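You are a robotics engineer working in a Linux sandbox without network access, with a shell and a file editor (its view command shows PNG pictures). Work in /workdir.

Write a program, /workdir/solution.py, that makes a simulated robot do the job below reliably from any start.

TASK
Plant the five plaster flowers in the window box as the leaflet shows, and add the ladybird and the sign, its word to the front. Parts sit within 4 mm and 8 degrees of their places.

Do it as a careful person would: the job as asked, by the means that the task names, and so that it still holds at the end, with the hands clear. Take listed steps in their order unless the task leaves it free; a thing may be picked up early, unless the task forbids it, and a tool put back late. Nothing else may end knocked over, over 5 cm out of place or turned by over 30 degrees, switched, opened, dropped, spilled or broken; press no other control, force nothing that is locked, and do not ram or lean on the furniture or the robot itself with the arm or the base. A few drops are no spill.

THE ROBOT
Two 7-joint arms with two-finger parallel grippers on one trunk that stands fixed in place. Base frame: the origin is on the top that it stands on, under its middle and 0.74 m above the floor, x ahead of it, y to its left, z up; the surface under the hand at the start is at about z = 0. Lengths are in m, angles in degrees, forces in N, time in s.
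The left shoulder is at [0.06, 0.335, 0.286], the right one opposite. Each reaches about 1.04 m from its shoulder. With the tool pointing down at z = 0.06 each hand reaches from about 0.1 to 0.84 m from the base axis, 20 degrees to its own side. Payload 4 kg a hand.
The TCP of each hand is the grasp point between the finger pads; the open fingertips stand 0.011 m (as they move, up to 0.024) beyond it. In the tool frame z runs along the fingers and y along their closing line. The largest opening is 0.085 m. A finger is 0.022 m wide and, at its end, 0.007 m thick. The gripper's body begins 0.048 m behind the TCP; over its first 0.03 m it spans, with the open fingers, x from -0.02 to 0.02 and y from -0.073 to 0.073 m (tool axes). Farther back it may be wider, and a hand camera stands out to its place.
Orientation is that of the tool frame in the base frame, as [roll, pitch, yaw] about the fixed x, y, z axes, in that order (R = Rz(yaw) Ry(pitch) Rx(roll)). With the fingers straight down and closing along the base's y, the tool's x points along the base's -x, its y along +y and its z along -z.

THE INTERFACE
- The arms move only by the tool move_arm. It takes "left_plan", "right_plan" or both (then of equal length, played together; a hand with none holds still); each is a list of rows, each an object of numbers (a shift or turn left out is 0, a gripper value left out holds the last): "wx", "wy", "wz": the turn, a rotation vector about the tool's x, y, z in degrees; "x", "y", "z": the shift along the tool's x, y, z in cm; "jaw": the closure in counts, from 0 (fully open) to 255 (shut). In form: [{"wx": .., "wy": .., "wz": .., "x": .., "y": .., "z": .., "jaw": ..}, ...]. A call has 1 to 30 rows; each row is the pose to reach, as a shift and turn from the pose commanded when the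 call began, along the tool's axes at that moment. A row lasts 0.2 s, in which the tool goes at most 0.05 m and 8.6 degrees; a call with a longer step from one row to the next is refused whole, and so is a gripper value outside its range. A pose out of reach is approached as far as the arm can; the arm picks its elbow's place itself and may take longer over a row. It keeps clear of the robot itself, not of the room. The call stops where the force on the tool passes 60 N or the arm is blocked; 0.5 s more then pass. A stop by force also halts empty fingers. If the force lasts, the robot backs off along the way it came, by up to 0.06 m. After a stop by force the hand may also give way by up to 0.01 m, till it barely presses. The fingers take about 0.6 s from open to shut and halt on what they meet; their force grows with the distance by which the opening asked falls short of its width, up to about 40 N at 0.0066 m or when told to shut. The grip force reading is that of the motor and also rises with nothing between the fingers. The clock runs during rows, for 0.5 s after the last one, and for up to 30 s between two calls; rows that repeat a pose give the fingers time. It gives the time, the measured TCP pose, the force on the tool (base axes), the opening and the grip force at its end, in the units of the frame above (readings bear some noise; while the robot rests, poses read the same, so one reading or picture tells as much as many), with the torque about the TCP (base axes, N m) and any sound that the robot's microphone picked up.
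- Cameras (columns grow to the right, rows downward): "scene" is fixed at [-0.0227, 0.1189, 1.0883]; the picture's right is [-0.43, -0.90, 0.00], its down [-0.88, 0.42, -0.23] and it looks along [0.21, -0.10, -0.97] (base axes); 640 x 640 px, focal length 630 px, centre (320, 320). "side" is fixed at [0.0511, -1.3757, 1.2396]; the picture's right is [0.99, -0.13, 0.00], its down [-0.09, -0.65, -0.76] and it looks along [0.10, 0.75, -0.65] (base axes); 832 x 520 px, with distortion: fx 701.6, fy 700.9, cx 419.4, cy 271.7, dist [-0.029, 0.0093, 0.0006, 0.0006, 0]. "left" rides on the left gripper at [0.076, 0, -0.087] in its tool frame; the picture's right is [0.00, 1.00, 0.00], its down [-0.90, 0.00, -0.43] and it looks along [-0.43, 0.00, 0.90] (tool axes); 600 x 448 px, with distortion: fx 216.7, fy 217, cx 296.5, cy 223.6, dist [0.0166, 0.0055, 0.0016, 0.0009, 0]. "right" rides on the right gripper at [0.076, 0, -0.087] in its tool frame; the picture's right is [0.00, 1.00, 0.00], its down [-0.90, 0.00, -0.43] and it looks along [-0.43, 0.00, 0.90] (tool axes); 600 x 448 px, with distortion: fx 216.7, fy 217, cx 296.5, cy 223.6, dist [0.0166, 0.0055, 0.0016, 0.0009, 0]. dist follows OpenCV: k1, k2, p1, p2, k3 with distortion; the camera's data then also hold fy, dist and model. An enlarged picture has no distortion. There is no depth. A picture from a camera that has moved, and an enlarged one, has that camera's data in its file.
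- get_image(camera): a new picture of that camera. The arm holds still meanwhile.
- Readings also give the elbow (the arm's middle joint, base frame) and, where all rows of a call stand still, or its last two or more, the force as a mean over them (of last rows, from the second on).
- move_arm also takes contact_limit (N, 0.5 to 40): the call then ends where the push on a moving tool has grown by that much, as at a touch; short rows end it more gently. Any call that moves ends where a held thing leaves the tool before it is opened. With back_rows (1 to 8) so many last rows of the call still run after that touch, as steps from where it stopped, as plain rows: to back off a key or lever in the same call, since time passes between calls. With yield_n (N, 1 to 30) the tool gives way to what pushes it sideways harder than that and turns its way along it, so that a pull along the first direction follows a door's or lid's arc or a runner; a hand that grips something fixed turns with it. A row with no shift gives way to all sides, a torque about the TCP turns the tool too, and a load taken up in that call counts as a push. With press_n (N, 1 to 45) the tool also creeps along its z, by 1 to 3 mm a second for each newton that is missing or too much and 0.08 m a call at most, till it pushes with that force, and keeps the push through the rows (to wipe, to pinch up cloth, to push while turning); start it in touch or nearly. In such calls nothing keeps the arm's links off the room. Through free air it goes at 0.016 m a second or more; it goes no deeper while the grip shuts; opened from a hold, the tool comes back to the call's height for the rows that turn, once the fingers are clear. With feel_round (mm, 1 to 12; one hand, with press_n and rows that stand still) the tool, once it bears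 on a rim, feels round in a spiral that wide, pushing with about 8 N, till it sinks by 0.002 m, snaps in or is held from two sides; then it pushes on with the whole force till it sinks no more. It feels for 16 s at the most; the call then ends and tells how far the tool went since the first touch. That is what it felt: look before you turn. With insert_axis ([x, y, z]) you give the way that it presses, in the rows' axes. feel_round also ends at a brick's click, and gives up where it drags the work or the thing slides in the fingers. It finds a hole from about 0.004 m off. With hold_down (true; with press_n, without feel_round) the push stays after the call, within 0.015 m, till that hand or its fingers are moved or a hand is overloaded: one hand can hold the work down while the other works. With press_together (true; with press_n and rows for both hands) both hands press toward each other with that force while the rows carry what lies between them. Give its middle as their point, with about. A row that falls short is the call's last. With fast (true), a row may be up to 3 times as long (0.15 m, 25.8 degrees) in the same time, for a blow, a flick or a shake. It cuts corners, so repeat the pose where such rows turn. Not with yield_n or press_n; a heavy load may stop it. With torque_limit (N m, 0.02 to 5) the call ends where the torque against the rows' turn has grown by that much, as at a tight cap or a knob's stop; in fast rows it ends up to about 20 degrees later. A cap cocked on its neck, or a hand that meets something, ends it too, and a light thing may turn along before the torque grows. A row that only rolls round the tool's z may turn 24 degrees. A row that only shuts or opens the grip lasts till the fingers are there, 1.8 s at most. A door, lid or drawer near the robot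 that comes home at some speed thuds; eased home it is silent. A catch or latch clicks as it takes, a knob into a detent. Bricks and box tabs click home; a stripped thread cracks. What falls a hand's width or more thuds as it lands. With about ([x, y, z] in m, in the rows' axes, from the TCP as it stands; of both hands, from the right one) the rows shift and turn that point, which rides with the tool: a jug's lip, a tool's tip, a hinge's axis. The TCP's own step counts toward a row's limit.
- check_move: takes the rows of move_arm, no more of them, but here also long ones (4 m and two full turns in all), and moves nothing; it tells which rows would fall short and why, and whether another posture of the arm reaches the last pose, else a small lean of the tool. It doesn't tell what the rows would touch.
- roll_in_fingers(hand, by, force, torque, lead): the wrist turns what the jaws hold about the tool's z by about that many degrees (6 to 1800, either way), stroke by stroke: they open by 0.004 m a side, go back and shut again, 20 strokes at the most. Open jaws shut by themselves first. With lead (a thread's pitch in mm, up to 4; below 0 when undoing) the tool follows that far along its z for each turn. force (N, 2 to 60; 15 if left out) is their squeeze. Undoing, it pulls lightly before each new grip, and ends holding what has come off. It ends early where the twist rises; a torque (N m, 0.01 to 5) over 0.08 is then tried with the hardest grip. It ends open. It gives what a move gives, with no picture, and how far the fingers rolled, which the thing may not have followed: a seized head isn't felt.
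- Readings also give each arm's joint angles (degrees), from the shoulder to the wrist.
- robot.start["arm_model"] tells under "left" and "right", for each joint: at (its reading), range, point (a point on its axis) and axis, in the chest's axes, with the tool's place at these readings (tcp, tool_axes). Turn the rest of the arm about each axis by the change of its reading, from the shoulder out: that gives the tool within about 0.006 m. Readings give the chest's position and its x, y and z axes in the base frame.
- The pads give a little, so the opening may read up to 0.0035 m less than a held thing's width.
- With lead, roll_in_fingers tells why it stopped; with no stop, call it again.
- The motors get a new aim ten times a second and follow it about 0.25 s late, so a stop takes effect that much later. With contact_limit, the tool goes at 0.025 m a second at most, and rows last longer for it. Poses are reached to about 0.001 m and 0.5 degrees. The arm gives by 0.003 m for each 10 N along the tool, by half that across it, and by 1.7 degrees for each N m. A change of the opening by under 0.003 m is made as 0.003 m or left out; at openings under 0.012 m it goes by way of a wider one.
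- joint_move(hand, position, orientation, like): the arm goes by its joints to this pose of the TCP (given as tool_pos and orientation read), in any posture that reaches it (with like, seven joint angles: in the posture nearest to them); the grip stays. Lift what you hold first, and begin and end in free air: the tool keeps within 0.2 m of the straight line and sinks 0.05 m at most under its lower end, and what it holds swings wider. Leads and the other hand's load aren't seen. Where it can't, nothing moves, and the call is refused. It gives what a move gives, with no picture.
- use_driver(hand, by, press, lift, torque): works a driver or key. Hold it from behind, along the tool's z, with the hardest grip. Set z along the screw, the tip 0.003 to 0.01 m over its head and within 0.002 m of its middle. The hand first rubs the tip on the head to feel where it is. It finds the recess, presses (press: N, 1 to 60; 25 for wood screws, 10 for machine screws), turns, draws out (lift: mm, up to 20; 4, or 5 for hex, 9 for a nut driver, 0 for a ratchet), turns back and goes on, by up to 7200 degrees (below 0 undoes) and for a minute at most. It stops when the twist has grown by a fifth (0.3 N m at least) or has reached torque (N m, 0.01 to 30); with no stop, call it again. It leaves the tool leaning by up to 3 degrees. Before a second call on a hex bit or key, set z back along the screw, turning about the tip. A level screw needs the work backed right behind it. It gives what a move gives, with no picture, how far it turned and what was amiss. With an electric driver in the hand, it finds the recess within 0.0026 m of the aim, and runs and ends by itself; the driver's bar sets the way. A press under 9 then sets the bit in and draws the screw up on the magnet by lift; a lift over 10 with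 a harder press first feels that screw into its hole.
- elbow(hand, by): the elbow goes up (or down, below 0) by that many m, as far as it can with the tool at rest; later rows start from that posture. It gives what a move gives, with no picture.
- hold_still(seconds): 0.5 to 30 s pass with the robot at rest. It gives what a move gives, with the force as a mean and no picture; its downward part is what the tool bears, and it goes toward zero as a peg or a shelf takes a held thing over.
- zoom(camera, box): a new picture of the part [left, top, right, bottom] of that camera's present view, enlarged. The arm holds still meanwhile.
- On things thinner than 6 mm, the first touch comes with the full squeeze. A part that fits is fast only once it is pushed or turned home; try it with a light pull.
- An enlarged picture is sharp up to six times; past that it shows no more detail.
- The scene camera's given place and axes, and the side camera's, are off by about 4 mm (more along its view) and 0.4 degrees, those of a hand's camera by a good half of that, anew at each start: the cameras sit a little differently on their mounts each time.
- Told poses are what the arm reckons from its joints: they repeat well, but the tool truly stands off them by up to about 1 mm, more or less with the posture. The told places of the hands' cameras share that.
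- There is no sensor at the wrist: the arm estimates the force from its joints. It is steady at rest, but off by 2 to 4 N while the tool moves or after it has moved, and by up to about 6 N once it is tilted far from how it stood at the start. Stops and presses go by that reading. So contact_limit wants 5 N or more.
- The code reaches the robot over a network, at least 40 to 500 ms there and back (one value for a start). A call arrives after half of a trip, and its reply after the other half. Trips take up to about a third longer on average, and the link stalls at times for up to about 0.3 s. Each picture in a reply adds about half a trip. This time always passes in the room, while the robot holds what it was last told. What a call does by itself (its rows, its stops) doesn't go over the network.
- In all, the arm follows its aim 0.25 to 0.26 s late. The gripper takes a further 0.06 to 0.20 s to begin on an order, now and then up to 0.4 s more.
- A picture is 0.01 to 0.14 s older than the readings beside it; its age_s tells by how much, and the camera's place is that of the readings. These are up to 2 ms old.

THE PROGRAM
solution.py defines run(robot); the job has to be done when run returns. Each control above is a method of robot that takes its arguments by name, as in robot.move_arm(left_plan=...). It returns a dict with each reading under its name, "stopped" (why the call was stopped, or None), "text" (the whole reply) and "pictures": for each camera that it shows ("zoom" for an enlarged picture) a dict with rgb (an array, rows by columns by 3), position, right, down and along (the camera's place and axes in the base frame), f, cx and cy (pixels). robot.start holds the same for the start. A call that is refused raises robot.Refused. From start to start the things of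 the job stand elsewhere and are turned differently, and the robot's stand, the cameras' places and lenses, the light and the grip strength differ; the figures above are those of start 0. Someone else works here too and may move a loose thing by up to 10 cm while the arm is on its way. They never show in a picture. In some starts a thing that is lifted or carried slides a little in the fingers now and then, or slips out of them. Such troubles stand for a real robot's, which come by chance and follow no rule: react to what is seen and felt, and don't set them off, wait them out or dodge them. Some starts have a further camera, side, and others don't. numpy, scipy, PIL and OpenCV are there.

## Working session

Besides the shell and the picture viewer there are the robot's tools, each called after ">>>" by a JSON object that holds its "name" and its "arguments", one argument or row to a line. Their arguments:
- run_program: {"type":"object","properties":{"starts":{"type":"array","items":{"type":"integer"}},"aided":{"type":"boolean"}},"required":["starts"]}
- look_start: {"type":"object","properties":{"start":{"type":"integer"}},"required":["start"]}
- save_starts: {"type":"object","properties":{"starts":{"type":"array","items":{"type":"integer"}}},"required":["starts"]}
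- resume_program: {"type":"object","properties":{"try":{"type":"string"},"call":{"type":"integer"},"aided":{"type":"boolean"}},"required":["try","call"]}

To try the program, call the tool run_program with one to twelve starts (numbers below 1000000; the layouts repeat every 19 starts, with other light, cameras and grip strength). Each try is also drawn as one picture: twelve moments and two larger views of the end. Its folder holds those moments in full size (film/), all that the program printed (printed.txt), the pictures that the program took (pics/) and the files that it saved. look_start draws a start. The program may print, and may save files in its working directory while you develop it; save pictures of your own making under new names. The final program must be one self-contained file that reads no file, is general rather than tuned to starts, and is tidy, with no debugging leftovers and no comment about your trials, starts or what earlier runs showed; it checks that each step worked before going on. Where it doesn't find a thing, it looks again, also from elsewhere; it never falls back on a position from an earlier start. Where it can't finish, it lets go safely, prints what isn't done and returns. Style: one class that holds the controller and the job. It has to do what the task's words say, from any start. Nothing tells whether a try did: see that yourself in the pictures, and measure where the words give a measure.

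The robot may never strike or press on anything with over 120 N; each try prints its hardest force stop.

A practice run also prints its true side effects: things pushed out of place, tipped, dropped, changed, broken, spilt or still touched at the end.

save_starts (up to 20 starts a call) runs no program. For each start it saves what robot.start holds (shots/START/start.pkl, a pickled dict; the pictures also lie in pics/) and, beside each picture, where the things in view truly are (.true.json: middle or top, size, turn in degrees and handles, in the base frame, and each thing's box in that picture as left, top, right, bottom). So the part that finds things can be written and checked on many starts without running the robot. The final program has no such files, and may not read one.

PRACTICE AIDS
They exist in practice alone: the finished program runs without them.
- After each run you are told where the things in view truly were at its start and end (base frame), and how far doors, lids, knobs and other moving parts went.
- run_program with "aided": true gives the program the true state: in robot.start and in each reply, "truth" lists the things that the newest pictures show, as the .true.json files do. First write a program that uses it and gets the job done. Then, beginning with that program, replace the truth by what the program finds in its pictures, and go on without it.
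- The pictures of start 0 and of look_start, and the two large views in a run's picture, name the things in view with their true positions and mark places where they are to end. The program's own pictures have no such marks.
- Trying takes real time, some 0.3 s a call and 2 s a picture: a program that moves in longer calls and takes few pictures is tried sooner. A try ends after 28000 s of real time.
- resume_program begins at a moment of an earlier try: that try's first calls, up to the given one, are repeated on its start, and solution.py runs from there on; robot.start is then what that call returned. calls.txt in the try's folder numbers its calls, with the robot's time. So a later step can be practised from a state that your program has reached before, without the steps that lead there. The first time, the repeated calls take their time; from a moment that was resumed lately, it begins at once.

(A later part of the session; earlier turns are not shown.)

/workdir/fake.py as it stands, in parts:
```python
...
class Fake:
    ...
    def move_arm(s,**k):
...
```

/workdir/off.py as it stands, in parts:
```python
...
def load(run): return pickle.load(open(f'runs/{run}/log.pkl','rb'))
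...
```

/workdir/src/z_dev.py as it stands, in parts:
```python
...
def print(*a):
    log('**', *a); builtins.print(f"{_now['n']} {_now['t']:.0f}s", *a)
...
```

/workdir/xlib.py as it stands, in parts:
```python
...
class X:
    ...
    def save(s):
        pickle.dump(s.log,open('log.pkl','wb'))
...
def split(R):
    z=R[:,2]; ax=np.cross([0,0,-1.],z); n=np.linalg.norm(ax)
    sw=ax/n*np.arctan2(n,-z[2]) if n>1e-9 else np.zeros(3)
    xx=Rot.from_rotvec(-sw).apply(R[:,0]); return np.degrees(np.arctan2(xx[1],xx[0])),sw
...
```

```bash
cd /workdir; cut -c1-210 runs/010_start6/log.txt | sed 's/ None$//; s/  */ /g'
```

```text
start t286.6 [388.3 35.8 242.3] err [0. 0. 0.] [0. 0. 0.] F [0.6, -0.1, 1.9] T [0.01, 0.25, 0.07] q [41.2, 21.2, -0.2, 92.4, -0.4, 66.2, -71.0]
hold t288.2 [388.3 35.8 242.3] err [0. 0. 0.] [0. 0. 0.] F [0.6, -0.1, 1.8] T [0.0, 0.25, 0.07] q [41.2, 21.3, -0.3, 92.4, -0.4, 66.2, -71.0]
feel down t291.3 [388.4 35.8 187.1] err [ 0.1 0. -0.2] [ 0.5 -0.1 -0. ] F [1.4, 0.3, 1.7] T [0.02, 0.23, 0.17] q [41.5, 25.0, -0.2, 97.9, 0.1, 57.3, -71.4]
hold t292.9 [388.4 35.8 187. ] err [ 0.1 0. -0.3] [ 0.5 -0.1 -0. ] F [1.4, 0.3, 1.8] T [0.02, 0.22, 0.17] q [41.5, 25.0, -0.2, 97.9, 0.1, 57.3, -71.4]
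hold t295.6 [388.4 35.8 187. ] err [ 0.1 0. -0.3] [ 0.5 -0.1 -0. ] F [1.4, 0.5, 1.7] T [-0.01, 0.23, 0.16] q [41.5, 25.0, -0.2, 97.9, 0.1, 57.3, -71.4]
same t296.6 [388.4 35.8 187. ] err [ 0.1 0. -0.3] [ 0.5 -0.1 -0. ] F [1.4, 0.4, 1.7] T [0.01, 0.22, 0.16] q [41.5, 25.0, -0.2, 97.9, 0.1, 57.3, -71.4]
up t297.8 [387.5 35.1 242.5] err [-0.8 -0.7 0.2] [ 0.4 -0.1 -0. ] F [0.3, 1.0, 1.8] T [-0.1, 0.17, -0.11] q [41.7, 21.4, -0.2, 92.2, 0.0, 66.5, -71.5]
hold t299.5 [387.5 35.2 242.2] err [-0.8 -0.6 -0.1] [ 0.4 -0.1 -0. ] F [0.3, 0.9, 1.9] T [-0.08, 0.16, -0.11] q [41.6, 21.4, -0.2, 92.2, 0.0, 66.6, -71.5]
down2 t300.7 [387.8 36. 187.1] err [-0.5 0.2 -0.2] [ 0.5 -0.1 -0. ] F [-0.5, 0.5, 1.1] T [-0.06, 0.15, 0.08] q [41.6, 24.9, -0.2, 97.9, 0.0, 57.3, -71.4]
hold t302.3 [387.8 36. 187.3] err [-0.5 0.2 0. ] [ 0.5 -0.1 -0. ] F [-0.5, 0.6, 1.1] T [-0.06, 0.14, 0.09] q [41.6, 24.9, -0.2, 98.0, 0.0, 57.3, -71.4]
up t303.6 [387.9 36.1 242.1] err [-0.4 0.3 -0.2] [ 0.3 -0.3 -0. ] F [0.7, -0.1, 1.3] T [0.09, 0.37, 0.05] q [41.6, 21.2, -0.1, 92.5, 0.0, 66.2, -71.4]
down12 t306.8 [388. 35.6 186.4] err [-0.3 -0.2 -0.9] [ 0.4 -0.2 -0. ] F [1.7, 0.9, 0.8] T [-0.17, 0.44, 0.19] q [41.6, 24.9, -0.2, 98.1, 0.0, 57.0, -71.5]
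hold t308.4 [388.1 35.5 186.6] err [-0.2 -0.3 -0.7] [ 0.4 -0.2 -0. ] F [1.5, 0.9, 0.7] T [-0.15, 0.42, 0.19] q [41.6, 24.9, -0.2, 98.1, 0.0, 57.0, -71.5]
up t309.7 [388. 35.7 242.4] err [-0.3 -0.1 0.1] [ 0.3 -0.3 -0. ] F [1.0, 0.2, -0.1] T [0.03, 0.22, 0.03] q [41.6, 21.2, -0.1, 92.5, 0.0, 66.3, -71.4]
feel down12 t312.9 [388.2 36.8 186.9] err [-0.1 1. -0.4] [ 0.4 -0.2 -0. ] F [-0.1, 0.4, 0.1] T [-0.06, 0.04, 0.06] q [41.5, 24.8, -0.1, 98.2, 0.0, 57.0, -71.3]
hold t314.6 [388.3 36.7 187.1] err [ 0. 0.9 -0.2] [ 0.4 -0.2 -0. ] F [-0.1, 0.4, 0.1] T [-0.05, 0.05, 0.07] q [41.5, 24.8, -0.1, 98.1, 0.0, 57.0, -71.3]
x1 t315.4 [389.3 36.4 187.1] err [ 0. 0.6 -0.2] [ 0.4 -0.2 -0. ] F [-0.5, 0.6, -0.6] T [-0.1, 0.01, 0.05] q [41.4, 24.9, -0.1, 98.0, 0.0, 57.1, -71.3]
x2 t316.2 [390.5 36.5 187.1] err [ 0.2 0.7 -0.2] [ 0.4 -0.2 -0. ] F [-0.4, 0.4, -0.9] T [-0.09, 0.02, 0.03] q [41.4, 25.0, -0.1, 97.9, 0.0, 57.1, -71.2]
x3 t317.1 [391.4 36.5 186.8] err [ 0.1 0.7 -0.5] [ 0.4 -0.2 -0. ] F [-0.6, 0.4, -1.1] T [-0.1, -0.04, 0.04] q [41.3, 25.1, -0.1, 97.7, 0.0, 57.2, -71.1]
x2 t317.9 [390.2 36.4 186.6] err [-0.1 0.6 -0.7] [ 0.4 -0.2 -0. ] F [0.0, 0.8, -1.0] T [-0.11, 0.07, 0.03] q [41.4, 25.0, -0.1, 97.9, 0.0, 57.1, -71.2]
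x1 t318.8 [389.2 36.5 186.6] err [-0.1 0.7 -0.7] [ 0.4 -0.2 -0. ] F [0.2, 0.7, -1.1] T [-0.06, 0.12, 0.03] q [41.5, 24.9, -0.1, 98.1, 0.0, 57.0, -71.3]
x0 t319.6 [388.2 36.5 186.8] err [-0.1 0.7 -0.5] [ 0.4 -0.2 -0. ] F [-0.1, 0.5, -0.7] T [0.02, 0.05, 0.03] q [41.5, 24.8, -0.1, 98.2, 0.0, 56.9, -71.3]
x-1 t320.5 [387.2 36.5 186.9] err [-0.1 0.7 -0.4] [ 0.4 -0.2 -0. ] F [-0.1, 0.5, -0.8] T [0.01, 0.06, 0.04] q [41.6, 24.7, -0.1, 98.4, 0.0, 56.9, -71.4]
x-2 t321.3 [386.1 35.6 186.7] err [-0.2 -0.2 -0.6] [ 0.4 -0.2 -0. ] F [-0.3, 0.6, -1.1] T [-0.01, 0.05, 0.0] q [41.8, 24.7, -0.2, 98.4, 0.1, 56.9, -71.6]
x-3 t322.1 [385.1 35.6 186.9] err [-0.2 -0.2 -0.4] [ 0.4 -0.2 -0. ] F [0.4, 0.6, -1.2] T [-0.02, 0.15, 0.05] q [41.9, 24.6, -0.2, 98.5, 0.1, 56.8, -71.7]
x-2 t323.0 [386.3 35.5 186.5] err [ 0. -0.3 -0.8] [ 0.4 -0.2 -0. ] F [0.3, 0.7, -1.0] T [-0.05, 0.14, 0.03] q [41.8, 24.7, -0.2, 98.4, 0.0, 56.9, -71.6]
x-1 t323.8 [387.2 36.7 186.6] err [-0.1 0.9 -0.7] [ 0.4 -0.2 -0. ] F [0.4, 0.5, -1.0] T [-0.04, 0.16, 0.04] q [41.6, 24.8, -0.1, 98.4, 0.0, 56.9, -71.4]
x0 t324.7 [388.2 36.5 186.6] err [-0.1 0.7 -0.7] [ 0.4 -0.2 -0. ] F [0.3, 0.7, -0.6] T [-0.09, 0.17, 0.05] q [41.5, 24.9, -0.1, 98.2, 0.0, 56.9, -71.3]
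y1 t325.5 [388.1 36.5 186.5] err [-0.2 -0.3 -0.8] [ 0.4 -0.2 -0. ] F [0.3, 0.7, -0.7] T [-0.09, 0.16, 0.06] q [41.5, 24.9, -0.1, 98.2, 0.0, 56.9, -71.4]
y2 t326.4 [388. 37.9 187. ] err [-0.3 0.1 -0.3] [ 0.4 -0.2 -0. ] F [0.5, -0.1, -0.3] T [0.03, 0.17, 0.06] q [41.4, 24.7, -0.1, 98.4, 0.0, 56.9, -71.2]
y3 t327.2 [388. 39.2 186.6] err [-0.3 0.4 -0.7] [ 0.4 -0.2 -0. ] F [0.9, -0.1, -0.1] T [0.03, 0.2, 0.05] q [41.3, 24.6, -0.1, 98.5, 0.0, 56.8, -71.1]
y2 t328.1 [387.9 37.6 186.9] err [-0.4 -0.2 -0.4] [ 0.4 -0.2 -0. ] F [0.7, 0.3, -0.1] T [-0.02, 0.24, 0.05] q [41.4, 24.7, -0.1, 98.4, 0.0, 56.9, -71.2]
y1 t328.9 [387.8 36.7 186.7] err [-0.5 -0.1 -0.6] [ 0.4 -0.2 -0. ] F [0.8, 0.1, 0.6] T [0.0, 0.28, 0.02] q [41.5, 24.8, -0.1, 98.3, 0.0, 56.9, -71.3]
y0 t329.8 [387.9 35.8 187.7] err [-0.4 0. 0.4] [ 0.4 -0.2 -0. ] F [0.5, 0.3, 0.6] T [-0.02, 0.24, 0.01] q [41.6, 24.8, -0.1, 98.1, 0.0, 57.1, -71.4]
y-1 t330.6 [387.9 34.8 187.8] err [-0.4 0. 0.5] [ 0.4 -0.2 -0. ] F [0.4, 0.7, 0.8] T [-0.07, 0.22, 0.05] q [41.7, 24.9, -0.1, 97.9, 0.0, 57.2, -71.6]
y-2 t331.4 [387.8 33.7 187.5] err [-0.5 -0.1 0.2] [ 0.4 -0.2 -0. ] F [0.6, 0.8, 0.4] T [-0.09, 0.26, 0.05] q [41.8, 25.0, -0.1, 97.8, 0.0, 57.2, -71.7]
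y-3 t332.3 [387.6 32.6 187.2] err [-0.7 -0.2 -0.1] [ 0.4 -0.2 -0. ] F [0.6, 1.0, 0.6] T [-0.14, 0.3, 0.06] q [41.9, 25.1, -0.2, 97.7, 0.0, 57.2, -71.8]
y-2 t333.2 [387.8 33.9 187.1] err [-0.5 0.1 -0.2] [ 0.4 -0.2 -0. ] F [0.6, 0.8, 1.0] T [-0.11, 0.24, 0.11] q [41.8, 25.0, -0.1, 97.9, 0.0, 57.1, -71.7]
y-1 t334.1 [387.9 35. 187.2] err [-0.4 0.2 -0.1] [ 0.4 -0.2 -0. ] F [0.5, 0.9, 1.1] T [-0.13, 0.23, 0.11] q [41.7, 24.9, -0.1, 98.0, 0.0, 57.1, -71.5]
y0 t334.9 [388. 35.8 187.1] err [-0.3 0. -0.2] [ 0.4 -0.2 -0. ] F [0.8, 1.1, 1.0] T [-0.12, 0.24, 0.13] q [41.6, 24.8, -0.1, 98.1, 0.0, 57.0, -71.4]
line up t336.0 [388. 34.8 187.3] err [0.2 0. 0. ] [ 0.4 -0.2 -0. ] F [1.0, 1.1, 0.8] T [-0.11, 0.31, 0.14] q [41.7, 24.9, -0.1, 98.0, 0.0, 57.1, -71.6]
line up t337.0 [387.5 35. 187.2] err [ 0.2 0.2 -0.1] [ 0.4 -0.2 -0. ] F [0.9, 1.2, 0.8] T [-0.12, 0.34, 0.15] q [41.7, 24.8, -0.1, 98.1, 0.0, 57.0, -71.6]
line up t338.1 [387.6 35.1 187. ] err [ 0.3 0.5 -0.3] [ 0.4 -0.2 -0. ] F [0.9, 1.2, 0.8] T [-0.11, 0.33, 0.14] q [41.7, 24.9, -0.1, 98.1, 0.0, 57.0, -71.6]
in t339.3 [387.2 34.9 184.6] err [-0.1 0.3 -0.7] [ 0.4 -0.2 -0. ] F [0.0, 1.4, 0.5] T [-0.16, 0.19, 0.15] q [41.7, 25.0, -0.1, 98.3, 0.0, 56.6, -71.6]
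in t340.7 [387.3 35. 183.2] err [ 0. 0.4 -0.1] [ 0.4 -0.2 -0. ] F [0.0, 1.5, 0.3] T [-0.19, 0.23, 0.16] q [41.7, 25.2, -0.1, 98.4, 0.0, 56.4, -71.6]
in t342.0 [387.4 34.8 181.2] err [ 0.1 0.2 -0.1] [ 0.4 -0.2 -0. ] F [-0.5, 0.6, 0.4] T [-0.13, 0.16, 0.16] q [41.7, 25.3, -0.1, 98.6, 0.0, 56.1, -71.6]
in t343.2 [387.4 34.8 179.1] err [ 0.1 0.2 -0.2] [ 0.4 -0.2 -0. ] F [-1.0, 0.8, 0.2] T [-0.15, 0.02, 0.19] q [41.7, 25.5, -0.1, 98.8, 0.0, 55.7, -71.6]
in t344.4 [387.4 34.9 177.3] err [0.1 0.3 0. ] [ 0.4 -0.2 -0. ] F [-0.7, 0.2, 0.3] T [-0.05, 0.05, 0.2] q [41.7, 25.6, -0.1, 99.0, 0.0, 55.4, -71.6]
in t345.9 [387.7 34.6 175.3] err [0.4 0. 0. ] [ 0.5 -0.2 -0. ] F [-0.9, 0.2, 1.4] T [0.08, 0.05, 0.24] q [41.8, 25.8, -0.1, 99.0, 0.1, 55.2, -71.6]
in t347.2 [387.4 35. 173. ] err [ 0.1 0.4 -0.3] [ 0.5 -0.2 -0. ] F [-0.6, 0.3, 0.1] T [0.17, 0.13, 0.23] q [41.8, 26.0, -0.1, 99.2, 0.1, 54.9, -71.6]
in t348.4 [387.4 35. 171. ] err [ 0.1 0.4 -0.3] [ 0.5 -0.2 -0. ] F [-0.1, 0.0, 0.5] T [0.17, 0.17, 0.24] q [41.8, 26.2, -0.1, 99.4, 0.1, 54.5, -71.6]
in t349.6 [387.2 35.3 169. ] err [-0.1 0.7 -0.3] [ 0.5 -0.2 -0. ] F [0.2, -0.5, 0.5] T [0.2, 0.22, 0.24] q [41.8, 26.3, -0.1, 99.6, 0.1, 54.1, -71.6]
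in t351.1 [387.2 34.9 166.8] err [-0.1 0.3 -0.5] [ 0.5 -0.2 -0. ] F [0.0, 0.9, 0.4] T [0.07, 0.26, 0.21] q [41.9, 26.5, -0.1, 99.7, 0.1, 53.9, -71.7]
in t352.3 [387.2 34.9 165.1] err [-0.1 0.3 -0.2] [ 0.5 -0.2 -0. ] F [0.2, 0.6, 0.5] T [0.02, 0.25, 0.18] q [41.8, 26.6, -0.1, 100.0, 0.1, 53.4, -71.6]
in t353.6 [386.9 35.2 162.9] err [-0.4 0.6 -0.4] [ 0.4 -0.2 -0. ] F [0.9, 0.7, 0.6] T [-0.02, 0.39, 0.16] q [41.8, 26.7, -0.1, 100.3, 0.1, 53.0, -71.6]
in t354.8 [387.2 35.4 160.9] err [-0.1 0.8 -0.4] [ 0.4 -0.2 -0. ] F [1.6, 0.6, 0.9] T [0.0, 0.51, 0.19] q [41.8, 26.9, -0.1, 100.4, 0.1, 52.7, -71.6]
in t356.3 [386.9 35. 158.8] err [-0.4 0.4 -0.5] [ 0.5 -0.2 -0. ] F [1.2, 0.9, 0.9] T [0.09, 0.41, 0.23] q [41.9, 27.1, -0.1, 100.5, 0.1, 52.4, -71.7]
in t357.5 [387. 35.4 157.2] err [-0.3 0.8 -0.1] [ 0.5 -0.2 -0. ] F [1.1, 0.5, 1.0] T [0.07, 0.37, 0.22] q [41.8, 27.2, -0.1, 100.7, 0.1, 52.1, -71.6]
in t358.8 [387.1 35.1 155.1] err [-0.2 0.5 -0.2] [ 0.4 -0.2 -0. ] F [0.7, 0.9, 0.7] T [-0.01, 0.29, 0.23] q [41.8, 27.4, -0.1, 100.9, 0.1, 51.7, -71.6]
in t360.0 [386.9 35.1 152.9] err [-0.4 0.5 -0.4] [ 0.5 -0.2 -0. ] F [0.5, 1.7, 0.5] T [-0.05, 0.29, 0.2] q [41.9, 27.6, -0.1, 101.0, 0.1, 51.4, -71.7]
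in t361.6 [387.1 35.1 152.5] err [-0.2 0.5 1.2] [ 0.5 -0.2 -0. ] F [0.1, 1.9, 4.0] T [0.01, 0.35, 0.21] q [41.9, 27.7, -0.1, 101.0, 0.1, 51.4, -71.7]
in t362.8 [387.3 34.9 152.5] err [0. 0.3 3.2] [ 0.5 -0.2 -0. ] F [-0.5, 2.3, 6.4] T [0.03, 0.38, 0.2] q [41.8, 27.7, -0.1, 100.9, 0.1, 51.4, -71.6]
in t364.0 [387.6 34.6 152.4] err [0.3 0. 5.1] [ 0.5 -0.2 -0. ] F [-0.9, 2.6, 10.2] T [0.1, 0.44, 0.2] q [41.8, 27.8, -0.1, 100.8, 0.0, 51.5, -71.6]
in t365.3 [388. 33.9 152.3] err [ 0.7 -0.7 7. ] [ 0.5 -0.2 -0. ] F [-1.2, 3.0, 13.7] T [0.11, 0.44, 0.19] q [41.9, 27.8, 0.0, 100.8, 0.1, 51.4, -71.6]
in t366.7 [388.1 34. 150.3] err [ 0.8 -0.6 7. ] [ 0.6 -0.4 -0. ] F [-0.7, 3.0, 14.6] T [0.22, 0.42, 0.17] q [42.0, 28.0, 0.0, 100.9, 0.2, 51.1, -71.8]
time: 366.7
left_tool_pos: [0.3881, 0.034, 0.1503]
left_orientation: [-179.9, -0.2, 29.7]
left_wrist_force: [-0.7, 3.0, 14.6]
left_mean force: [-0.77, 3.03, 14.73]
left_ft_torque: [0.22, 0.42, 0.17]
left_width: 0.0099
left_grasp_force: 20.9
left_joint angles: [42.0, 28.0, 0.0, 100.9, 0.2, 51.1, -71.8]
left_elbow: [0.211, 0.202, 0.6571]
right_tool_pos: [0.2555, -0.5295, 0.36]
right_orientation: [179.9, 0.1, -0.2]
right_wrist_force: [1.6, 0.1, -0.2]
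right_mean force: [1.6, 0.07, -0.22]
right_ft_torque: [0.22, 0.17, -0.12]
right_width: 0.0447
right_grasp_force: 0.1
right_joint angles: [-40.7, -4.6, 4.5, 101.1, 0.5, 83.4, 44.9]
right_elbow: [0.0311, -0.312, 0.7049]
left joints allow a turn about the tool's z of: [310.0, -160.0]
chest position: [-0.0, 0.0002, 0.2857]
chest axes: [[1.0, 0.0, 0.0002], [0.0, 1.0, 0.0], [-0.0002, 0.0, 1.0]]
```

```bash
cd /workdir && ls start0/pics; python -c "
import json;d=json.load(open('shots/0/pics/000_scene.true.json'));print(json.dumps(d)[:1500])"; ls v | tr '\n' ' ' | cut -c1-2500
```

```text
000_left.json
000_left.png
000_right.json
000_right.png
000_scene.json
000_scene.png
000_side.json
000_side.png
{"time_s": 0.0, "things": [{"name": "plaster planter", "centre": [0.319, -0.056, 0.023], "size": [0.3, 0.112, 0.046], "yaw": -85.0, "tilt": 0, "foot_top_z": [0.0, 0.046], "box": [235, 182, 409, 316]}, {"name": "short stem", "centre": [0.373, 0.19, 0.052], "size": [0.016, 0.016, 0.088], "yaw": -87.0, "tilt": 0, "foot_top_z": [0.008, 0.096], "box": [173, 262, 186, 279]}, {"name": "leaf pair", "centre": [0.351, 0.306, 0.007], "size": [0.056, 0.021, 0.013], "yaw": -163.0, "tilt": 0, "foot_top_z": [0.0, 0.013], "box": [119, 305, 141, 330]}, {"name": "yellow daisy head", "centre": [0.477, -0.196, 0.011], "size": [0.042, 0.039, 0.023], "yaw": -93.0, "tilt": 0, "foot_top_z": [0.0, 0.023], "box": [344, 137, 365, 159]}, {"name": "medium stem", "centre": [0.469, 0.16, 0.065], "size": [0.016, 0.016, 0.114], "yaw": -87.0, "tilt": 0, "foot_top_z": [0.008, 0.122], "box": [164, 200, 182, 225]}, {"name": "leaf pair", "centre": [0.204, 0.143, 0.007], "size": [0.056, 0.021, 0.013], "yaw": 6.0, "tilt": 0, "foot_top_z": [0.0, 0.013], "box": [238, 339, 257, 366]}, {"name": "purple bud head", "centre": [0.543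, -0.322, 0.012], "size": [0.04, 0.044, 0.024], "yaw": 13.0, "tilt": 0, "foot_top_z": [0.0, 0.024], "box": [386, 83, 408, 104]}, {"name": "long stem", "centre": [0.466, 0.229, 0.078], "size": [0.016, 0.016, 0.14], "yaw": -87.0, "tilt": 0, "foot_top_z": [0.008, 0.148], "box": [121, 212, 146, 242]}, {"name": "leaf pair", "centre": [0.088, 0.124, 0.007], "size": [0.056, 0.021, 0.013], "yaw": -165.
a.png b.png c.png m0.png m1.png m2.png m3.png m4.png 
```

View /workdir/start0/pics/000_scene.png

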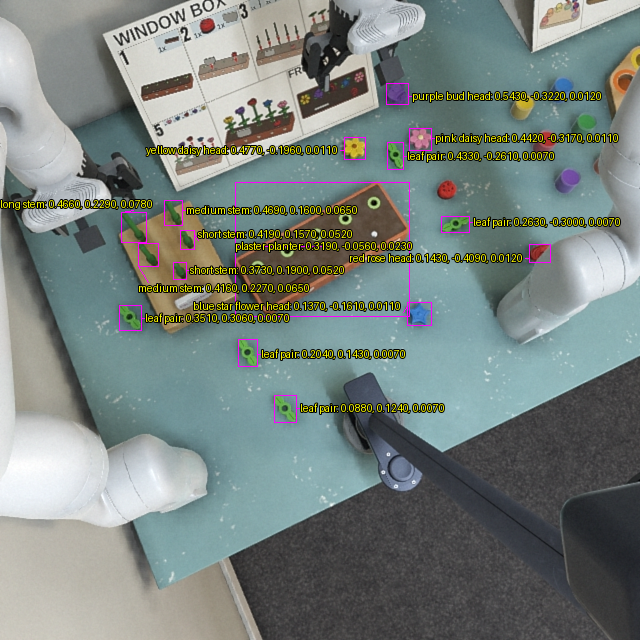

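```bash
cd /workdir && for d in runs/00[2-6]*; do echo $d $(ls $d/pics | grep -c png) $(ls $d/pics | grep zoom.png | tr '\n' ' '); done; cat mont.py; sed -n 1,40p runs/002_start0/solution.py
```

```text
runs/002_start0 17 005_zoom.png 006_zoom.png 007_zoom.png 008_zoom.png 009_zoom.png 010_zoom.png 011_zoom.png 012_zoom.png 013_zoom.png 014_zoom.png 015_zoom.png 016_zoom.png
runs/003_start14 4
runs/004_start6 45 008_zoom.png 012_zoom.png 015_zoom.png 019_zoom.png 024_zoom.png 028_zoom.png 032_zoom.png 034_zoom.png 037_zoom.png 039_zoom.png 042_zoom.png 044_zoom.png 047_zoom.png 053_zoom.png 055_zoom.png 058_zoom.png 060_zoom.png 063_zoom.png 065_zoom.png 068_zoom.png 072_zoom.png 075_zoom.png 077_zoom.png 080_zoom.png 082_zoom.png 085_zoom.png 087_zoom.png 092_zoom.png 095_zoom.png 097_zoom.png 100_zoom.png 102_zoom.png 104_zoom.png 107_zoom.png
runs/005_start14 43 004_zoom.png 006_zoom.png 009_zoom.png 011_zoom.png 014_zoom.png 016_zoom.png 017_zoom.png 018_zoom.png 023_zoom.png 028_zoom.png 030_zoom.png 032_zoom.png 035_zoom.png 037_zoom.png 040_zoom.png 042_zoom.png 046_zoom.png 049_zoom.png 051_zoom.png 054_zoom.png 056_zoom.png 058_zoom.png 061_zoom.png 071_zoom.png 074_zoom.png 076_zoom.png 078_zoom.png 081_zoom.png 085_zoom.png 086_zoom.png 088_zoom.png 089_zoom.png 092_zoom.png 093_zoom.png 097_zoom.png 098_zoom.png
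runs/006_start14 50 110_zoom.png 113_zoom.png 119_zoom.png 120_zoom.png 122_zoom.png 123_zoom.png 124_zoom.png 136_zoom.png 138_zoom.png 144_zoom.png 145_zoom.png 147_zoom.png 150_zoom.png 161_zoom.png 164_zoom.png 169_zoom.png 170_zoom.png 172_zoom.png 175_zoom.png 187_zoom.png 189_zoom.png 196_zoom.png 197_zoom.png 199_zoom.png 201_zoom.png 215_zoom.png 217_zoom.png 223_zoom.png 224_zoom.png 227_zoom.png 229_zoom.png 242_zoom.png 244_zoom.png 251_zoom.png 252_zoom.png 254_zoom.png 256_zoom.png 268_zoom.png 270_zoom.png 276_zoom.png 277_zoom.png 279_zoom.png 281_zoom.png 293_zoom.png 295_zoom.png 301_zoom.png 302_zoom.png 304_zoom.png 307_zoom.png
import pickle,sys,numpy as np,cv2
from PIL import Image
ims=[]
for i in range(19):
    s=pickle.load(open(f'shots/{i}/start.pkl','rb'))
    im=s['pictures']['scene']['rgb'].copy()
    cv2.putText(im,str(i),(10,40),0,1.3,(255,0,0),3)
    ims.append(im)
    print(i,list(s['pictures']),s['left_tool_pos'],s['right_tool_pos'],s['chest position'],s['pictures']['scene']['position'],s['pictures']['scene']['f'],s['pictures']['right']['f'],s['pictures']['left']['f'], s['pictures']['right']['rgb'].shape)
ims.append(ims[0]*0)
for k in range(0,20,4):
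    a=ims[k:k+4]
    Image.fromarray(np.vstack([np.hstack(a[:2]),np.hstack(a[2:])])).save(f'v/m{k//4}.png')
import numpy as np, cv2
from PIL import Image
from scipy.spatial.transform import Rotation as Rot
def run(robot):
    s=robot.start
    print(s.get('truth'))
    def goto(hand,pos,rpy,st):
        p0=np.array(st[hand+'_tool_pos']);R0=Rot.from_euler('xyz',st[hand+'_orientation'],degrees=True)
        R1=Rot.from_euler('xyz',rpy,degrees=True)
        d=R0.inv().apply(np.array(pos)-p0)*100; w=(R0.inv()*R1).as_rotvec(degrees=True)
        n=int(max(np.linalg.norm(d)/4.5,np.linalg.norm(w)/8,1))+1
        rows=[dict(x=d[0]*k/n,y=d[1]*k/n,z=d[2]*k/n,wx=w[0]*k/n,wy=w[1]*k/n,wz=w[2]*k/n) for k in range(1,n+1)]
        r=robot.move_arm(**{hand+'_plan':rows})
        print(r['text'],list(r['pictures']))
        return r
    r=goto('right',[0.35,-0.40,0.35],[180,0,180],s)
    r=goto('left',[0.35,0.42,0.35],[180,0,180],r)
    r=robot.get_image(camera='scene'); print(r['text'])
    for box in ([100,0,400,200],[110,20,250,120],[220,0,360,100],[140,90,280,190],[260,40,400,140],[230,170,420,330],[110,190,250,340],[330,70,490,240]):
        z=robot.zoom(camera='scene',box=box)
        print(z['text'],{k:(v if k!='rgb' else v.shape) for k,v in z['pictures']['zoom'].items()})
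    for box in ([420,180,560,350],[420,260,500,340],[430,180,510,260],[370,300,600,430]):
        z=robot.zoom(camera='side',box=box)
        print(z['text'],{k:(v if k!='rgb' else v.shape) for k,v in z['pictures']['zoom'].items()})
```

View /workdir/runs/002_start0/pics/007_zoom.png

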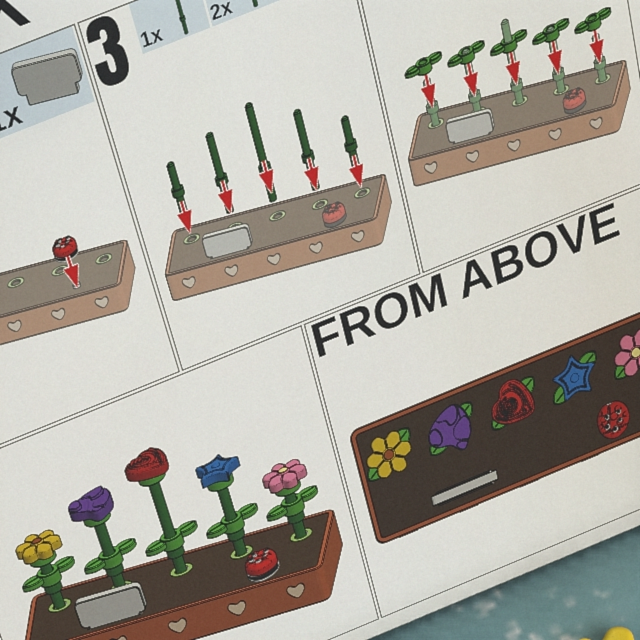

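View /workdir/runs/002_start0/pics/005_zoom.png

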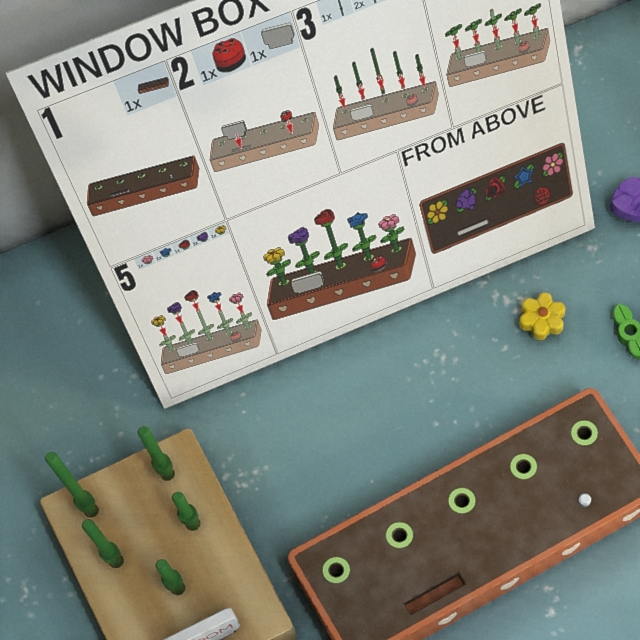

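```bash
cd /workdir && cat > e6.py <<'EOF'
import numpy as np, cv2
from scipy.spatial.transform import Rotation as R
np.set_printoptions(precision=1, suppress=True, linewidth=200)
H='left'
def pose(r):
    p=np.eye(4); p[:3,:3]=R.from_euler('xyz',r[H+'_orientation'],degrees=True).as_matrix(); p[:3,3]=r[H+'_tool_pos']; return p
def gap(a,b):
    s=np.linalg.inv(a)@b; return np.r_[s[:3,3],R.from_matrix(s[:3,:3]).as_rotvec()]
def T(x=0,y=0,z=0):
    p=np.eye(4); p[:3,3]=np.array([x,y,z])*1e-3; return p
def run(robot):
    f=open('log.txt','w',buffering=1)
    r=robot.move_arm(left_plan=[{'x':0}])
    S=dict(C=pose(r),r=r)
    def show(tag):
        r=S['r']; m=pose(r); C=S['C']
        print(f'{tag:8s}', m[:3,3]*1e3,'err',(m[:3,3]-C[:3,3])*1e3,np.degrees(R.from_matrix(m[:3,:3]@C[:3,:3].T).as_rotvec()),'F',r[H+'_wrist_force'],'T',r[H+'_ft_torque'],r[H+'_width'],r[H+'_grasp_force'],r['stopped'] or '',*[l for l in r['text'].split('\n') if not l.startswith(('left','right','chest','time'))],file=f)
    def go(tag,goal,n=1,hold=1,**k):
        g=gap(S['C'],goal); rows=[dict(zip(('x','y','z','wx','wy','wz'),map(float,np.r_[g[:3]*100,np.degrees(g[3:])]*min(i+1,n)/n))) for i in range(n+hold)]
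        S['r']=robot.move_arm(left_plan=rows,**k); S['C']=goal; show(tag)
    def jaw(c):
        S['r']=robot.move_arm(left_plan=[{'jaw':c}]); show('jaw')
    def to(tag,x,y,z,n=1,**k):
        go(tag,T(*(np.array([x,y,z])-pose(S['r'])[:3,3]*1e3))@S['C'],n,**k)
    if r['time']>200:
        to('entry',387.5,34.8,182,3); to('entry',387.5,34.8,182)
        go('in',T(z=-28)@S['C'],7)
        jaw(180); go('up',T(z=50)@S['C'],2); jaw(255)
        to('over',387.5,34.8,184,2)
        for k in range(16):
            go('push',T(z=-2)@S['C'],hold=2)
            if S['r'][H+'_wrist_force'][2]>36: break
        go('up',T(z=40)@S['C'],2); jaw(180); to('down',387.5,34.8,145,4); jaw(255)
        for k in range(4): go('pull',T(z=2)@S['C'],hold=2)
    else:
        g=np.eye(4); g[:3,:3]=R.from_euler('xyz',[180,12.2,-0.6],degrees=True).as_matrix(); g[:3,3]=[.334,.0942,.084]
        go('entry',g,3); to('entry',334,94.2,84)
        for k in range(14):
            go('in',T(z=-2)@S['C'],hold=2)
            if k%3==2: robot.zoom(camera=H,box=[200,150,400,300])
            if S['r'][H+'_wrist_force'][2]>22: break
        robot.zoom(camera=H,box=[200,150,400,300])
        jaw(20); go('up',T(z=50)@S['C'],2); robot.zoom(camera=H,box=[200,100,400,250])
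EOF
cp e6.py solution.py
```

```text
(no output)
```

>>> {"name": "resume_program", "arguments": {
  "try": "009_start6",
  "call": 158
}}

```text
start 6: the program ran to its end; ended at 322 s after 29 calls; force stops 0; side effects: wb stem2 is still touched; picture: runs/011_start6/film.png
truly, at the start (base frame, m): plaster planter middle [0.365, 0.036, 0.023], turned -91.0 degrees; short stem middle [0.32, 0.322, 0.052], turned -79.0 degrees; leaf pair middle [0.48, 0.028, 0.007], turned 19.0 degrees; yellow daisy head middle [0.155, 0.036, 0.011], turned -17.0 degrees; medium stem middle [0.42, 0.305, 0.065], turned -79.0 degrees; leaf pair middle [0.474, 0.133, 0.007], turned 165.0 degrees; purple bud head middle [0.408, -0.195, 0.012], turned 173.0 degrees; long stem middle [0.407, 0.374, 0.078], turned -79.0 degrees; leaf pair middle [0.234, -0.259, 0.007], turned 31.0 degrees; red rose head middle [0.22, -0.178, 0.012], turned 139.0 degrees; medium stem middle [0.358, 0.365, 0.065], turned -79.0 degrees; leaf pair middle [0.165, -0.077, 0.007], turned -128.0 degrees; blue star flower head middle [0.471, -0.316, 0.011], turned 57.0 degrees; short stem middle [0.371, 0.296, 0.052], turned -79.0 degrees; leaf pair middle [0.164, 0.153, 0.007], turned -32.0 degrees; pink daisy head middle [0.586, -0.282, 0.011], turned -94.0 degrees
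truly, at the end (base frame, m): plaster planter middle [0.365, 0.036, 0.023], turned -91.0 degrees; short stem middle [0.32, 0.321, 0.052], turned -79.0 degrees; leaf pair middle [0.48, 0.028, 0.007], turned 19.0 degrees; yellow daisy head middle [0.155, 0.036, 0.011], turned -17.0 degrees; medium stem middle [0.42, 0.305, 0.065], turned -79.0 degrees; leaf pair middle [0.474, 0.133, 0.007], turned 165.0 degrees; purple bud head middle [0.408, -0.195, 0.012], turned 173.0 degrees; long stem middle [0.388, 0.036, 0.094], turned -90.0 degrees; leaf pair middle [0.234, -0.259, 0.007], turned 31.0 degrees; red rose head middle [0.22, -0.178, 0.012], turned 139.0 degrees; medium stem middle [0.358, 0.364, 0.065], turned -79.0 degrees; leaf pair middle [0.165, -0.077, 0.007], turned -128.0 degrees; blue star flower head middle [0.471, -0.316, 0.011], turned 57.0 degrees; short stem middle [0.371, 0.295, 0.052], turned -79.0 degrees; leaf pair middle [0.164, 0.153, 0.007], turned -32.0 degrees; pink daisy head middle [0.586, -0.282, 0.011], turned -94.0 degrees
```

>>> {"name": "resume_program", "arguments": {
  "try": "009_start6",
  "call": 67
}}

```text
start 6: the program ran to its end; ended at 159 s after 19 calls; force stops 0; side effects: none; picture: runs/012_start6/film.png
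truly, at the start (base frame, m): plaster planter middle [0.365, 0.036, 0.023], turned -91.0 degrees; short stem middle [0.32, 0.322, 0.052], turned -79.0 degrees; leaf pair middle [0.48, 0.028, 0.007], turned 19.0 degrees; yellow daisy head middle [0.155, 0.036, 0.011], turned -17.0 degrees; medium stem middle [0.42, 0.305, 0.065], turned -79.0 degrees; leaf pair middle [0.474, 0.133, 0.007], turned 165.0 degrees; purple bud head middle [0.408, -0.195, 0.012], turned 173.0 degrees; long stem middle [0.407, 0.374, 0.078], turned -79.0 degrees; leaf pair middle [0.234, -0.259, 0.007], turned 31.0 degrees; red rose head middle [0.22, -0.178, 0.012], turned 139.0 degrees; medium stem middle [0.358, 0.365, 0.065], turned -79.0 degrees; leaf pair middle [0.165, -0.077, 0.007], turned -128.0 degrees; blue star flower head middle [0.471, -0.316, 0.011], turned 57.0 degrees; short stem middle [0.371, 0.296, 0.052], turned -79.0 degrees; leaf pair middle [0.164, 0.153, 0.007], turned -32.0 degrees; pink daisy head middle [0.586, -0.282, 0.011], turned -94.0 degrees
truly, at the end (base frame, m): plaster planter middle [0.365, 0.036, 0.023], turned -91.0 degrees; short stem middle [0.32, 0.321, 0.052], turned -79.0 degrees; leaf pair middle [0.48, 0.028, 0.007], turned 19.0 degrees; yellow daisy head middle [0.155, 0.036, 0.011], turned -17.0 degrees; medium stem middle [0.42, 0.305, 0.065], turned -79.0 degrees; leaf pair middle [0.474, 0.133, 0.007], turned 165.0 degrees; purple bud head middle [0.408, -0.195, 0.012], turned 173.0 degrees; long stem middle [0.407, 0.374, 0.078], turned -79.0 degrees; leaf pair middle [0.234, -0.259, 0.007], turned 31.0 degrees; red rose head middle [0.22, -0.178, 0.012], turned 139.0 degrees; medium stem middle [0.358, 0.364, 0.065], turned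 -79.0 degrees; leaf pair middle [0.165, -0.077, 0.007], turned -128.0 degrees; blue star flower head middle [0.471, -0.316, 0.011], turned 57.0 degrees; short stem middle [0.371, 0.295, 0.052], turned -79.0 degrees; leaf pair middle [0.164, 0.153, 0.007], turned -32.0 degrees; pink daisy head middle [0.586, -0.282, 0.011], turned -94.0 degrees
```

```bash
cd /workdir; for r in 011 012; do cut -c1-210 runs/${r}_start6/log.txt | sed 's/  */ /g'; done; ls runs/012_start6/pics
```

```text
entry [387.1 35.1 181.8] err [-0.4 0.3 -0.2] [ 0.1 -0.3 -0. ] F [0.4, 0.0, 1.3] T [0.24, 0.07, 0.11] 0.0099 20.9 
entry [387.3 35.2 182.2] err [-0.6 0.7 0. ] [ 0.1 -0.3 -0. ] F [0.1, 0.2, 1.1] T [0.21, 0.04, 0.1] 0.0099 20.4 
in [387.3 35. 154.4] err [-0.6 0.5 0.2] [ 0.4 -0.2 -0. ] F [1.1, 1.3, 1.6] T [0.15, 0.17, 0.2] 0.0099 20.4 
jaw [387.3 35.1 154.3] err [-0.6 0.6 0.1] [ 0.4 -0.2 -0. ] F [1.2, 0.4, 1.9] T [0.07, 0.15, 0.19] 0.0249 0.0 
up [387.7 34.7 204.1] err [-0.2 0.2 -0.1] [ 0.4 -0.2 -0. ] F [0.1, 0.3, 2.1] T [0.07, 0.08, 0.15] 0.0249 0.0 
jaw [387.8 34.7 204.1] err [-0.1 0.2 -0.1] [ 0.4 -0.2 -0. ] F [0.1, 0.1, 1.9] T [0.08, 0.09, 0.16] 0.0 26.3 
over [387.4 34.6 184.3] err [-0.2 0. 0.2] [ 0.4 -0.2 -0. ] F [0.9, -0.3, 1.1] T [0.18, 0.21, 0.21] 0.0 25.9 
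push [387.5 34.7 182. ] err [-0.1 0.1 -0.1] [ 0.4 -0.2 -0. ] F [0.7, -0.8, 0.8] T [0.22, 0.2, 0.17] 0.0 26.6 
push [387.4 34.8 180. ] err [-0.2 0.2 -0.1] [ 0.4 -0.2 -0. ] F [0.5, -0.5, 0.8] T [0.17, 0.2, 0.16] 0.0 26.5 
push [388.1 34.2 179.5] err [ 0.5 -0.4 1.4] [ 0.3 -0.3 -0. ] F [0.6, -0.2, 4.1] T [0.15, 0.21, 0.15] 0.0 26.5 
push [388.3 34.2 179.5] err [ 0.7 -0.4 3.4] [ 0.2 -0.4 -0. ] F [-0.1, -0.3, 6.4] T [0.15, 0.14, 0.14] 0.0 26.9 
push [388.7 33.9 179.5] err [ 1.1 -0.7 5.4] [ 0.2 -0.5 0. ] F [0.0, -0.3, 9.6] T [0.19, 0.17, 0.1] 0.0 22.9 
push [389. 33.8 179.4] err [ 1.4 -0.8 7.3] [ 0.1 -0.5 0. ] F [-0.5, 0.0, 13.1] T [0.16, 0.11, 0.11] 0.0 23.1 
push [389.4 32.9 179.4] err [ 1.8 -1.7 9.3] [ 0. -0.7 0. ] F [-0.7, -0.7, 14.1] T [0.2, 0.16, 0.13] 0.0 23.1 
push [389.4 32.8 179.4] err [ 1.8 -1.8 11.3] [-0.1 -0.7 0. ] F [-0.5, -0.6, 16.8] T [0.15, 0.21, 0.11] 0.0 23.3 
push [389.8 32.4 179.3] err [ 2.2 -2.2 13.2] [-0.1 -0.8 0. ] F [-0.4, -0.2, 19.4] T [0.09, 0.29, 0.09] 0.0 23.5 
push [390.2 31.7 179.3] err [ 2.6 -2.9 15.2] [-0.2 -0.9 0. ] F [-1.0, 0.1, 27.9] T [0.1, 0.26, 0.03] 0.0 23.2 
push [390.3 31.3 179.2] err [ 2.7 -3.3 17.1] [-0.2 -1. 0. ] F [-1.0, 0.1, 29.7] T [0.09, 0.26, 0.08] 0.0 22.9 
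push [390.4 31. 179.2] err [ 2.8 -3.6 19.1] [-0.3 -1.1 0. ] F [-1.5, 1.3, 34.1] T [0.16, 0.27, 0.08] 0.0 23.1 
push [391.5 31.2 179.2] err [ 3.9 -3.4 21.1] [-0.3 -1.2 -0. ] F [-1.6, 1.2, 37.7] T [0.14, 0.26, 0.07] 0.0 23.3 
up [387.3 34.1 198.1] err [-0.3 -0.5 0. ] [ 0.3 -0.3 -0. ] F [0.3, -0.5, 0.5] T [0.13, 0.16, 0.16] 0.0 26.9 
jaw [387.4 34.1 198. ] err [-0.2 -0.5 -0.1] [ 0.4 -0.2 -0. ] F [0.1, -0.4, 0.6] T [0.11, 0.14, 0.15] 0.0249 0.0 
down [387.3 35.7 144.9] err [-0.4 0.4 -0.2] [ 0.4 -0.2 -0. ] F [0.1, -1.1, 1.0] T [0.16, 0.17, 0.18] 0.0249 0.0 
jaw [387.3 35.7 145. ] err [-0.4 0.4 -0.1] [ 0.4 -0.2 -0. ] F [0.1, -1.0, 1.3] T [0.17, 0.17, 0.19] 0.0099 32.3 
pull [387.5 35.5 146.8] err [-0.2 0.2 -0.3] [ 0.4 -0.2 -0. ] F [-1.1, -0.9, 0.4] T [0.17, 0.03, 0.08] 0.0099 32.4 
pull [387.3 35.6 148.8] err [-0.4 0.3 -0.3] [ 0.4 -0.2 -0. ] F [-0.6, -0.4, -0.2] T [0.11, 0.1, 0.02] 0.0099 33.0 
pull [387.3 35.5 150.6] err [-0.4 0.2 -0.5] [ 0.4 -0.2 -0. ] F [-0.6, -0.5, -1.1] T [0.16, 0.1, 0.0] 0.0099 32.7 
pull [387.3 35.7 152.7] err [-0.4 0.4 -0.4] [ 0.4 -0.2 -0. ] F [-1.1, -0.8, -1.5] T [0.17, 0.02, 0.01] 0.0099 32.8 
entry [334.2 94.1 83.3] err [ 0.2 -0.1 -0.7] [ 0.1 -0. -0.1] F [0.3, 0.5, 0.5] T [0.04, 0.16, 0.09] 0.0635 32.0 
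entry [334.1 94.4 84.3] err [ 0.3 0.1 -0.4] [ 0.1 -0. -0.1] F [-0.1, 0.2, 0.2] T [0.09, 0.14, 0.02] 0.0635 32.2 
in [333.9 94.3 82.2] err [ 0.1 0. -0.5] [ 0.1 -0. -0.1] F [-0.3, 0.0, -0.1] T [0.12, 0.11, 0.06] 0.0635 32.4 
in [333.9 94.5 80.1] err [ 0.1 0.2 -0.6] [ 0.1 -0. -0.1] F [-0.1, 0.6, 0.3] T [-0.01, 0.12, 0.03] 0.0635 32.5 
in [333.8 94.4 77.7] err [-0. 0.1 -1. ] [ 0.1 -0. -0.1] F [0.0, 0.4, 0.6] T [0.0, 0.17, 0.03] 0.0635 32.3 
in [333.9 94.3 76.6] err [ 0.1 0. -0.1] [ 0.1 -0. -0.1] F [-0.3, 0.3, 0.5] T [-0.01, 0.09, 0.05] 0.0635 32.2 
in [334.2 94.6 75.8] err [0.4 0.3 1.1] [ 0. -0. -0.1] F [-0.4, 1.4, 4.0] T [-0.09, 0.15, 0.04] 0.0635 32.3 
in [334.3 94.7 75.7] err [0.5 0.4 3. ] [-0.2 0. -0.2] F [-1.5, 1.9, 8.0] T [-0.15, 0.17, 0.01] 0.0635 32.4 
in [334.4 94.7 75.6] err [0.6 0.4 4.9] [-0.3 0. -0.1] F [-2.4, 2.6, 13.0] T [-0.17, 0.18, 0.01] 0.0635 32.5 
in [334.5 94.7 75.6] err [0.7 0.4 6.9] [-0.3 0. -0.2] F [-3.1, 3.4, 17.8] T [-0.17, 0.2, 0.0] 0.0635 32.6 
in [334.4 94.7 75.6] err [0.6 0.4 8.9] [-0.3 -0.1 -0.1] F [-2.7, 4.2, 22.2] T [-0.15, 0.2, 0.01] 0.0635 32.8 
jaw [334.7 94.8 75.6] err [0.9 0.5 8.9] [-0.3 -0.2 -0.1] F [-0.4, 0.3, 0.9] T [0.02, 0.09, 0.05] 0.0783 0.0 
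up [333.6 95.1 116.2] err [-0.2 0.8 -0.5] [ 0.1 -0.3 -0.1] F [0.3, -0.4, 0.9] T [0.03, 0.06, 0.04] 0.0783 0.0 
087_zoom.json
087_zoom.png
095_zoom.json
095_zoom.png
099_zoom.json
099_zoom.png
104_zoom.json
104_zoom.png
105_zoom.json
105_zoom.png
108_zoom.json
108_zoom.png
```

```bash
cd /workdir && python -c "
from PIL import Image
import numpy as np
a=[np.array(Image.open(f'runs/012_start6/pics/{n}_zoom.png').convert('RGB')) for n in ('095','099','105','108')]
print(a[0].shape)
im=np.vstack([np.hstack(a[:2]),np.hstack(a[2:])]).astype(float)
Image.fromarray(np.uint8(255*(im/255)**.7)).save('v/a.png')"
```

```text
(447, 600, 3)
```

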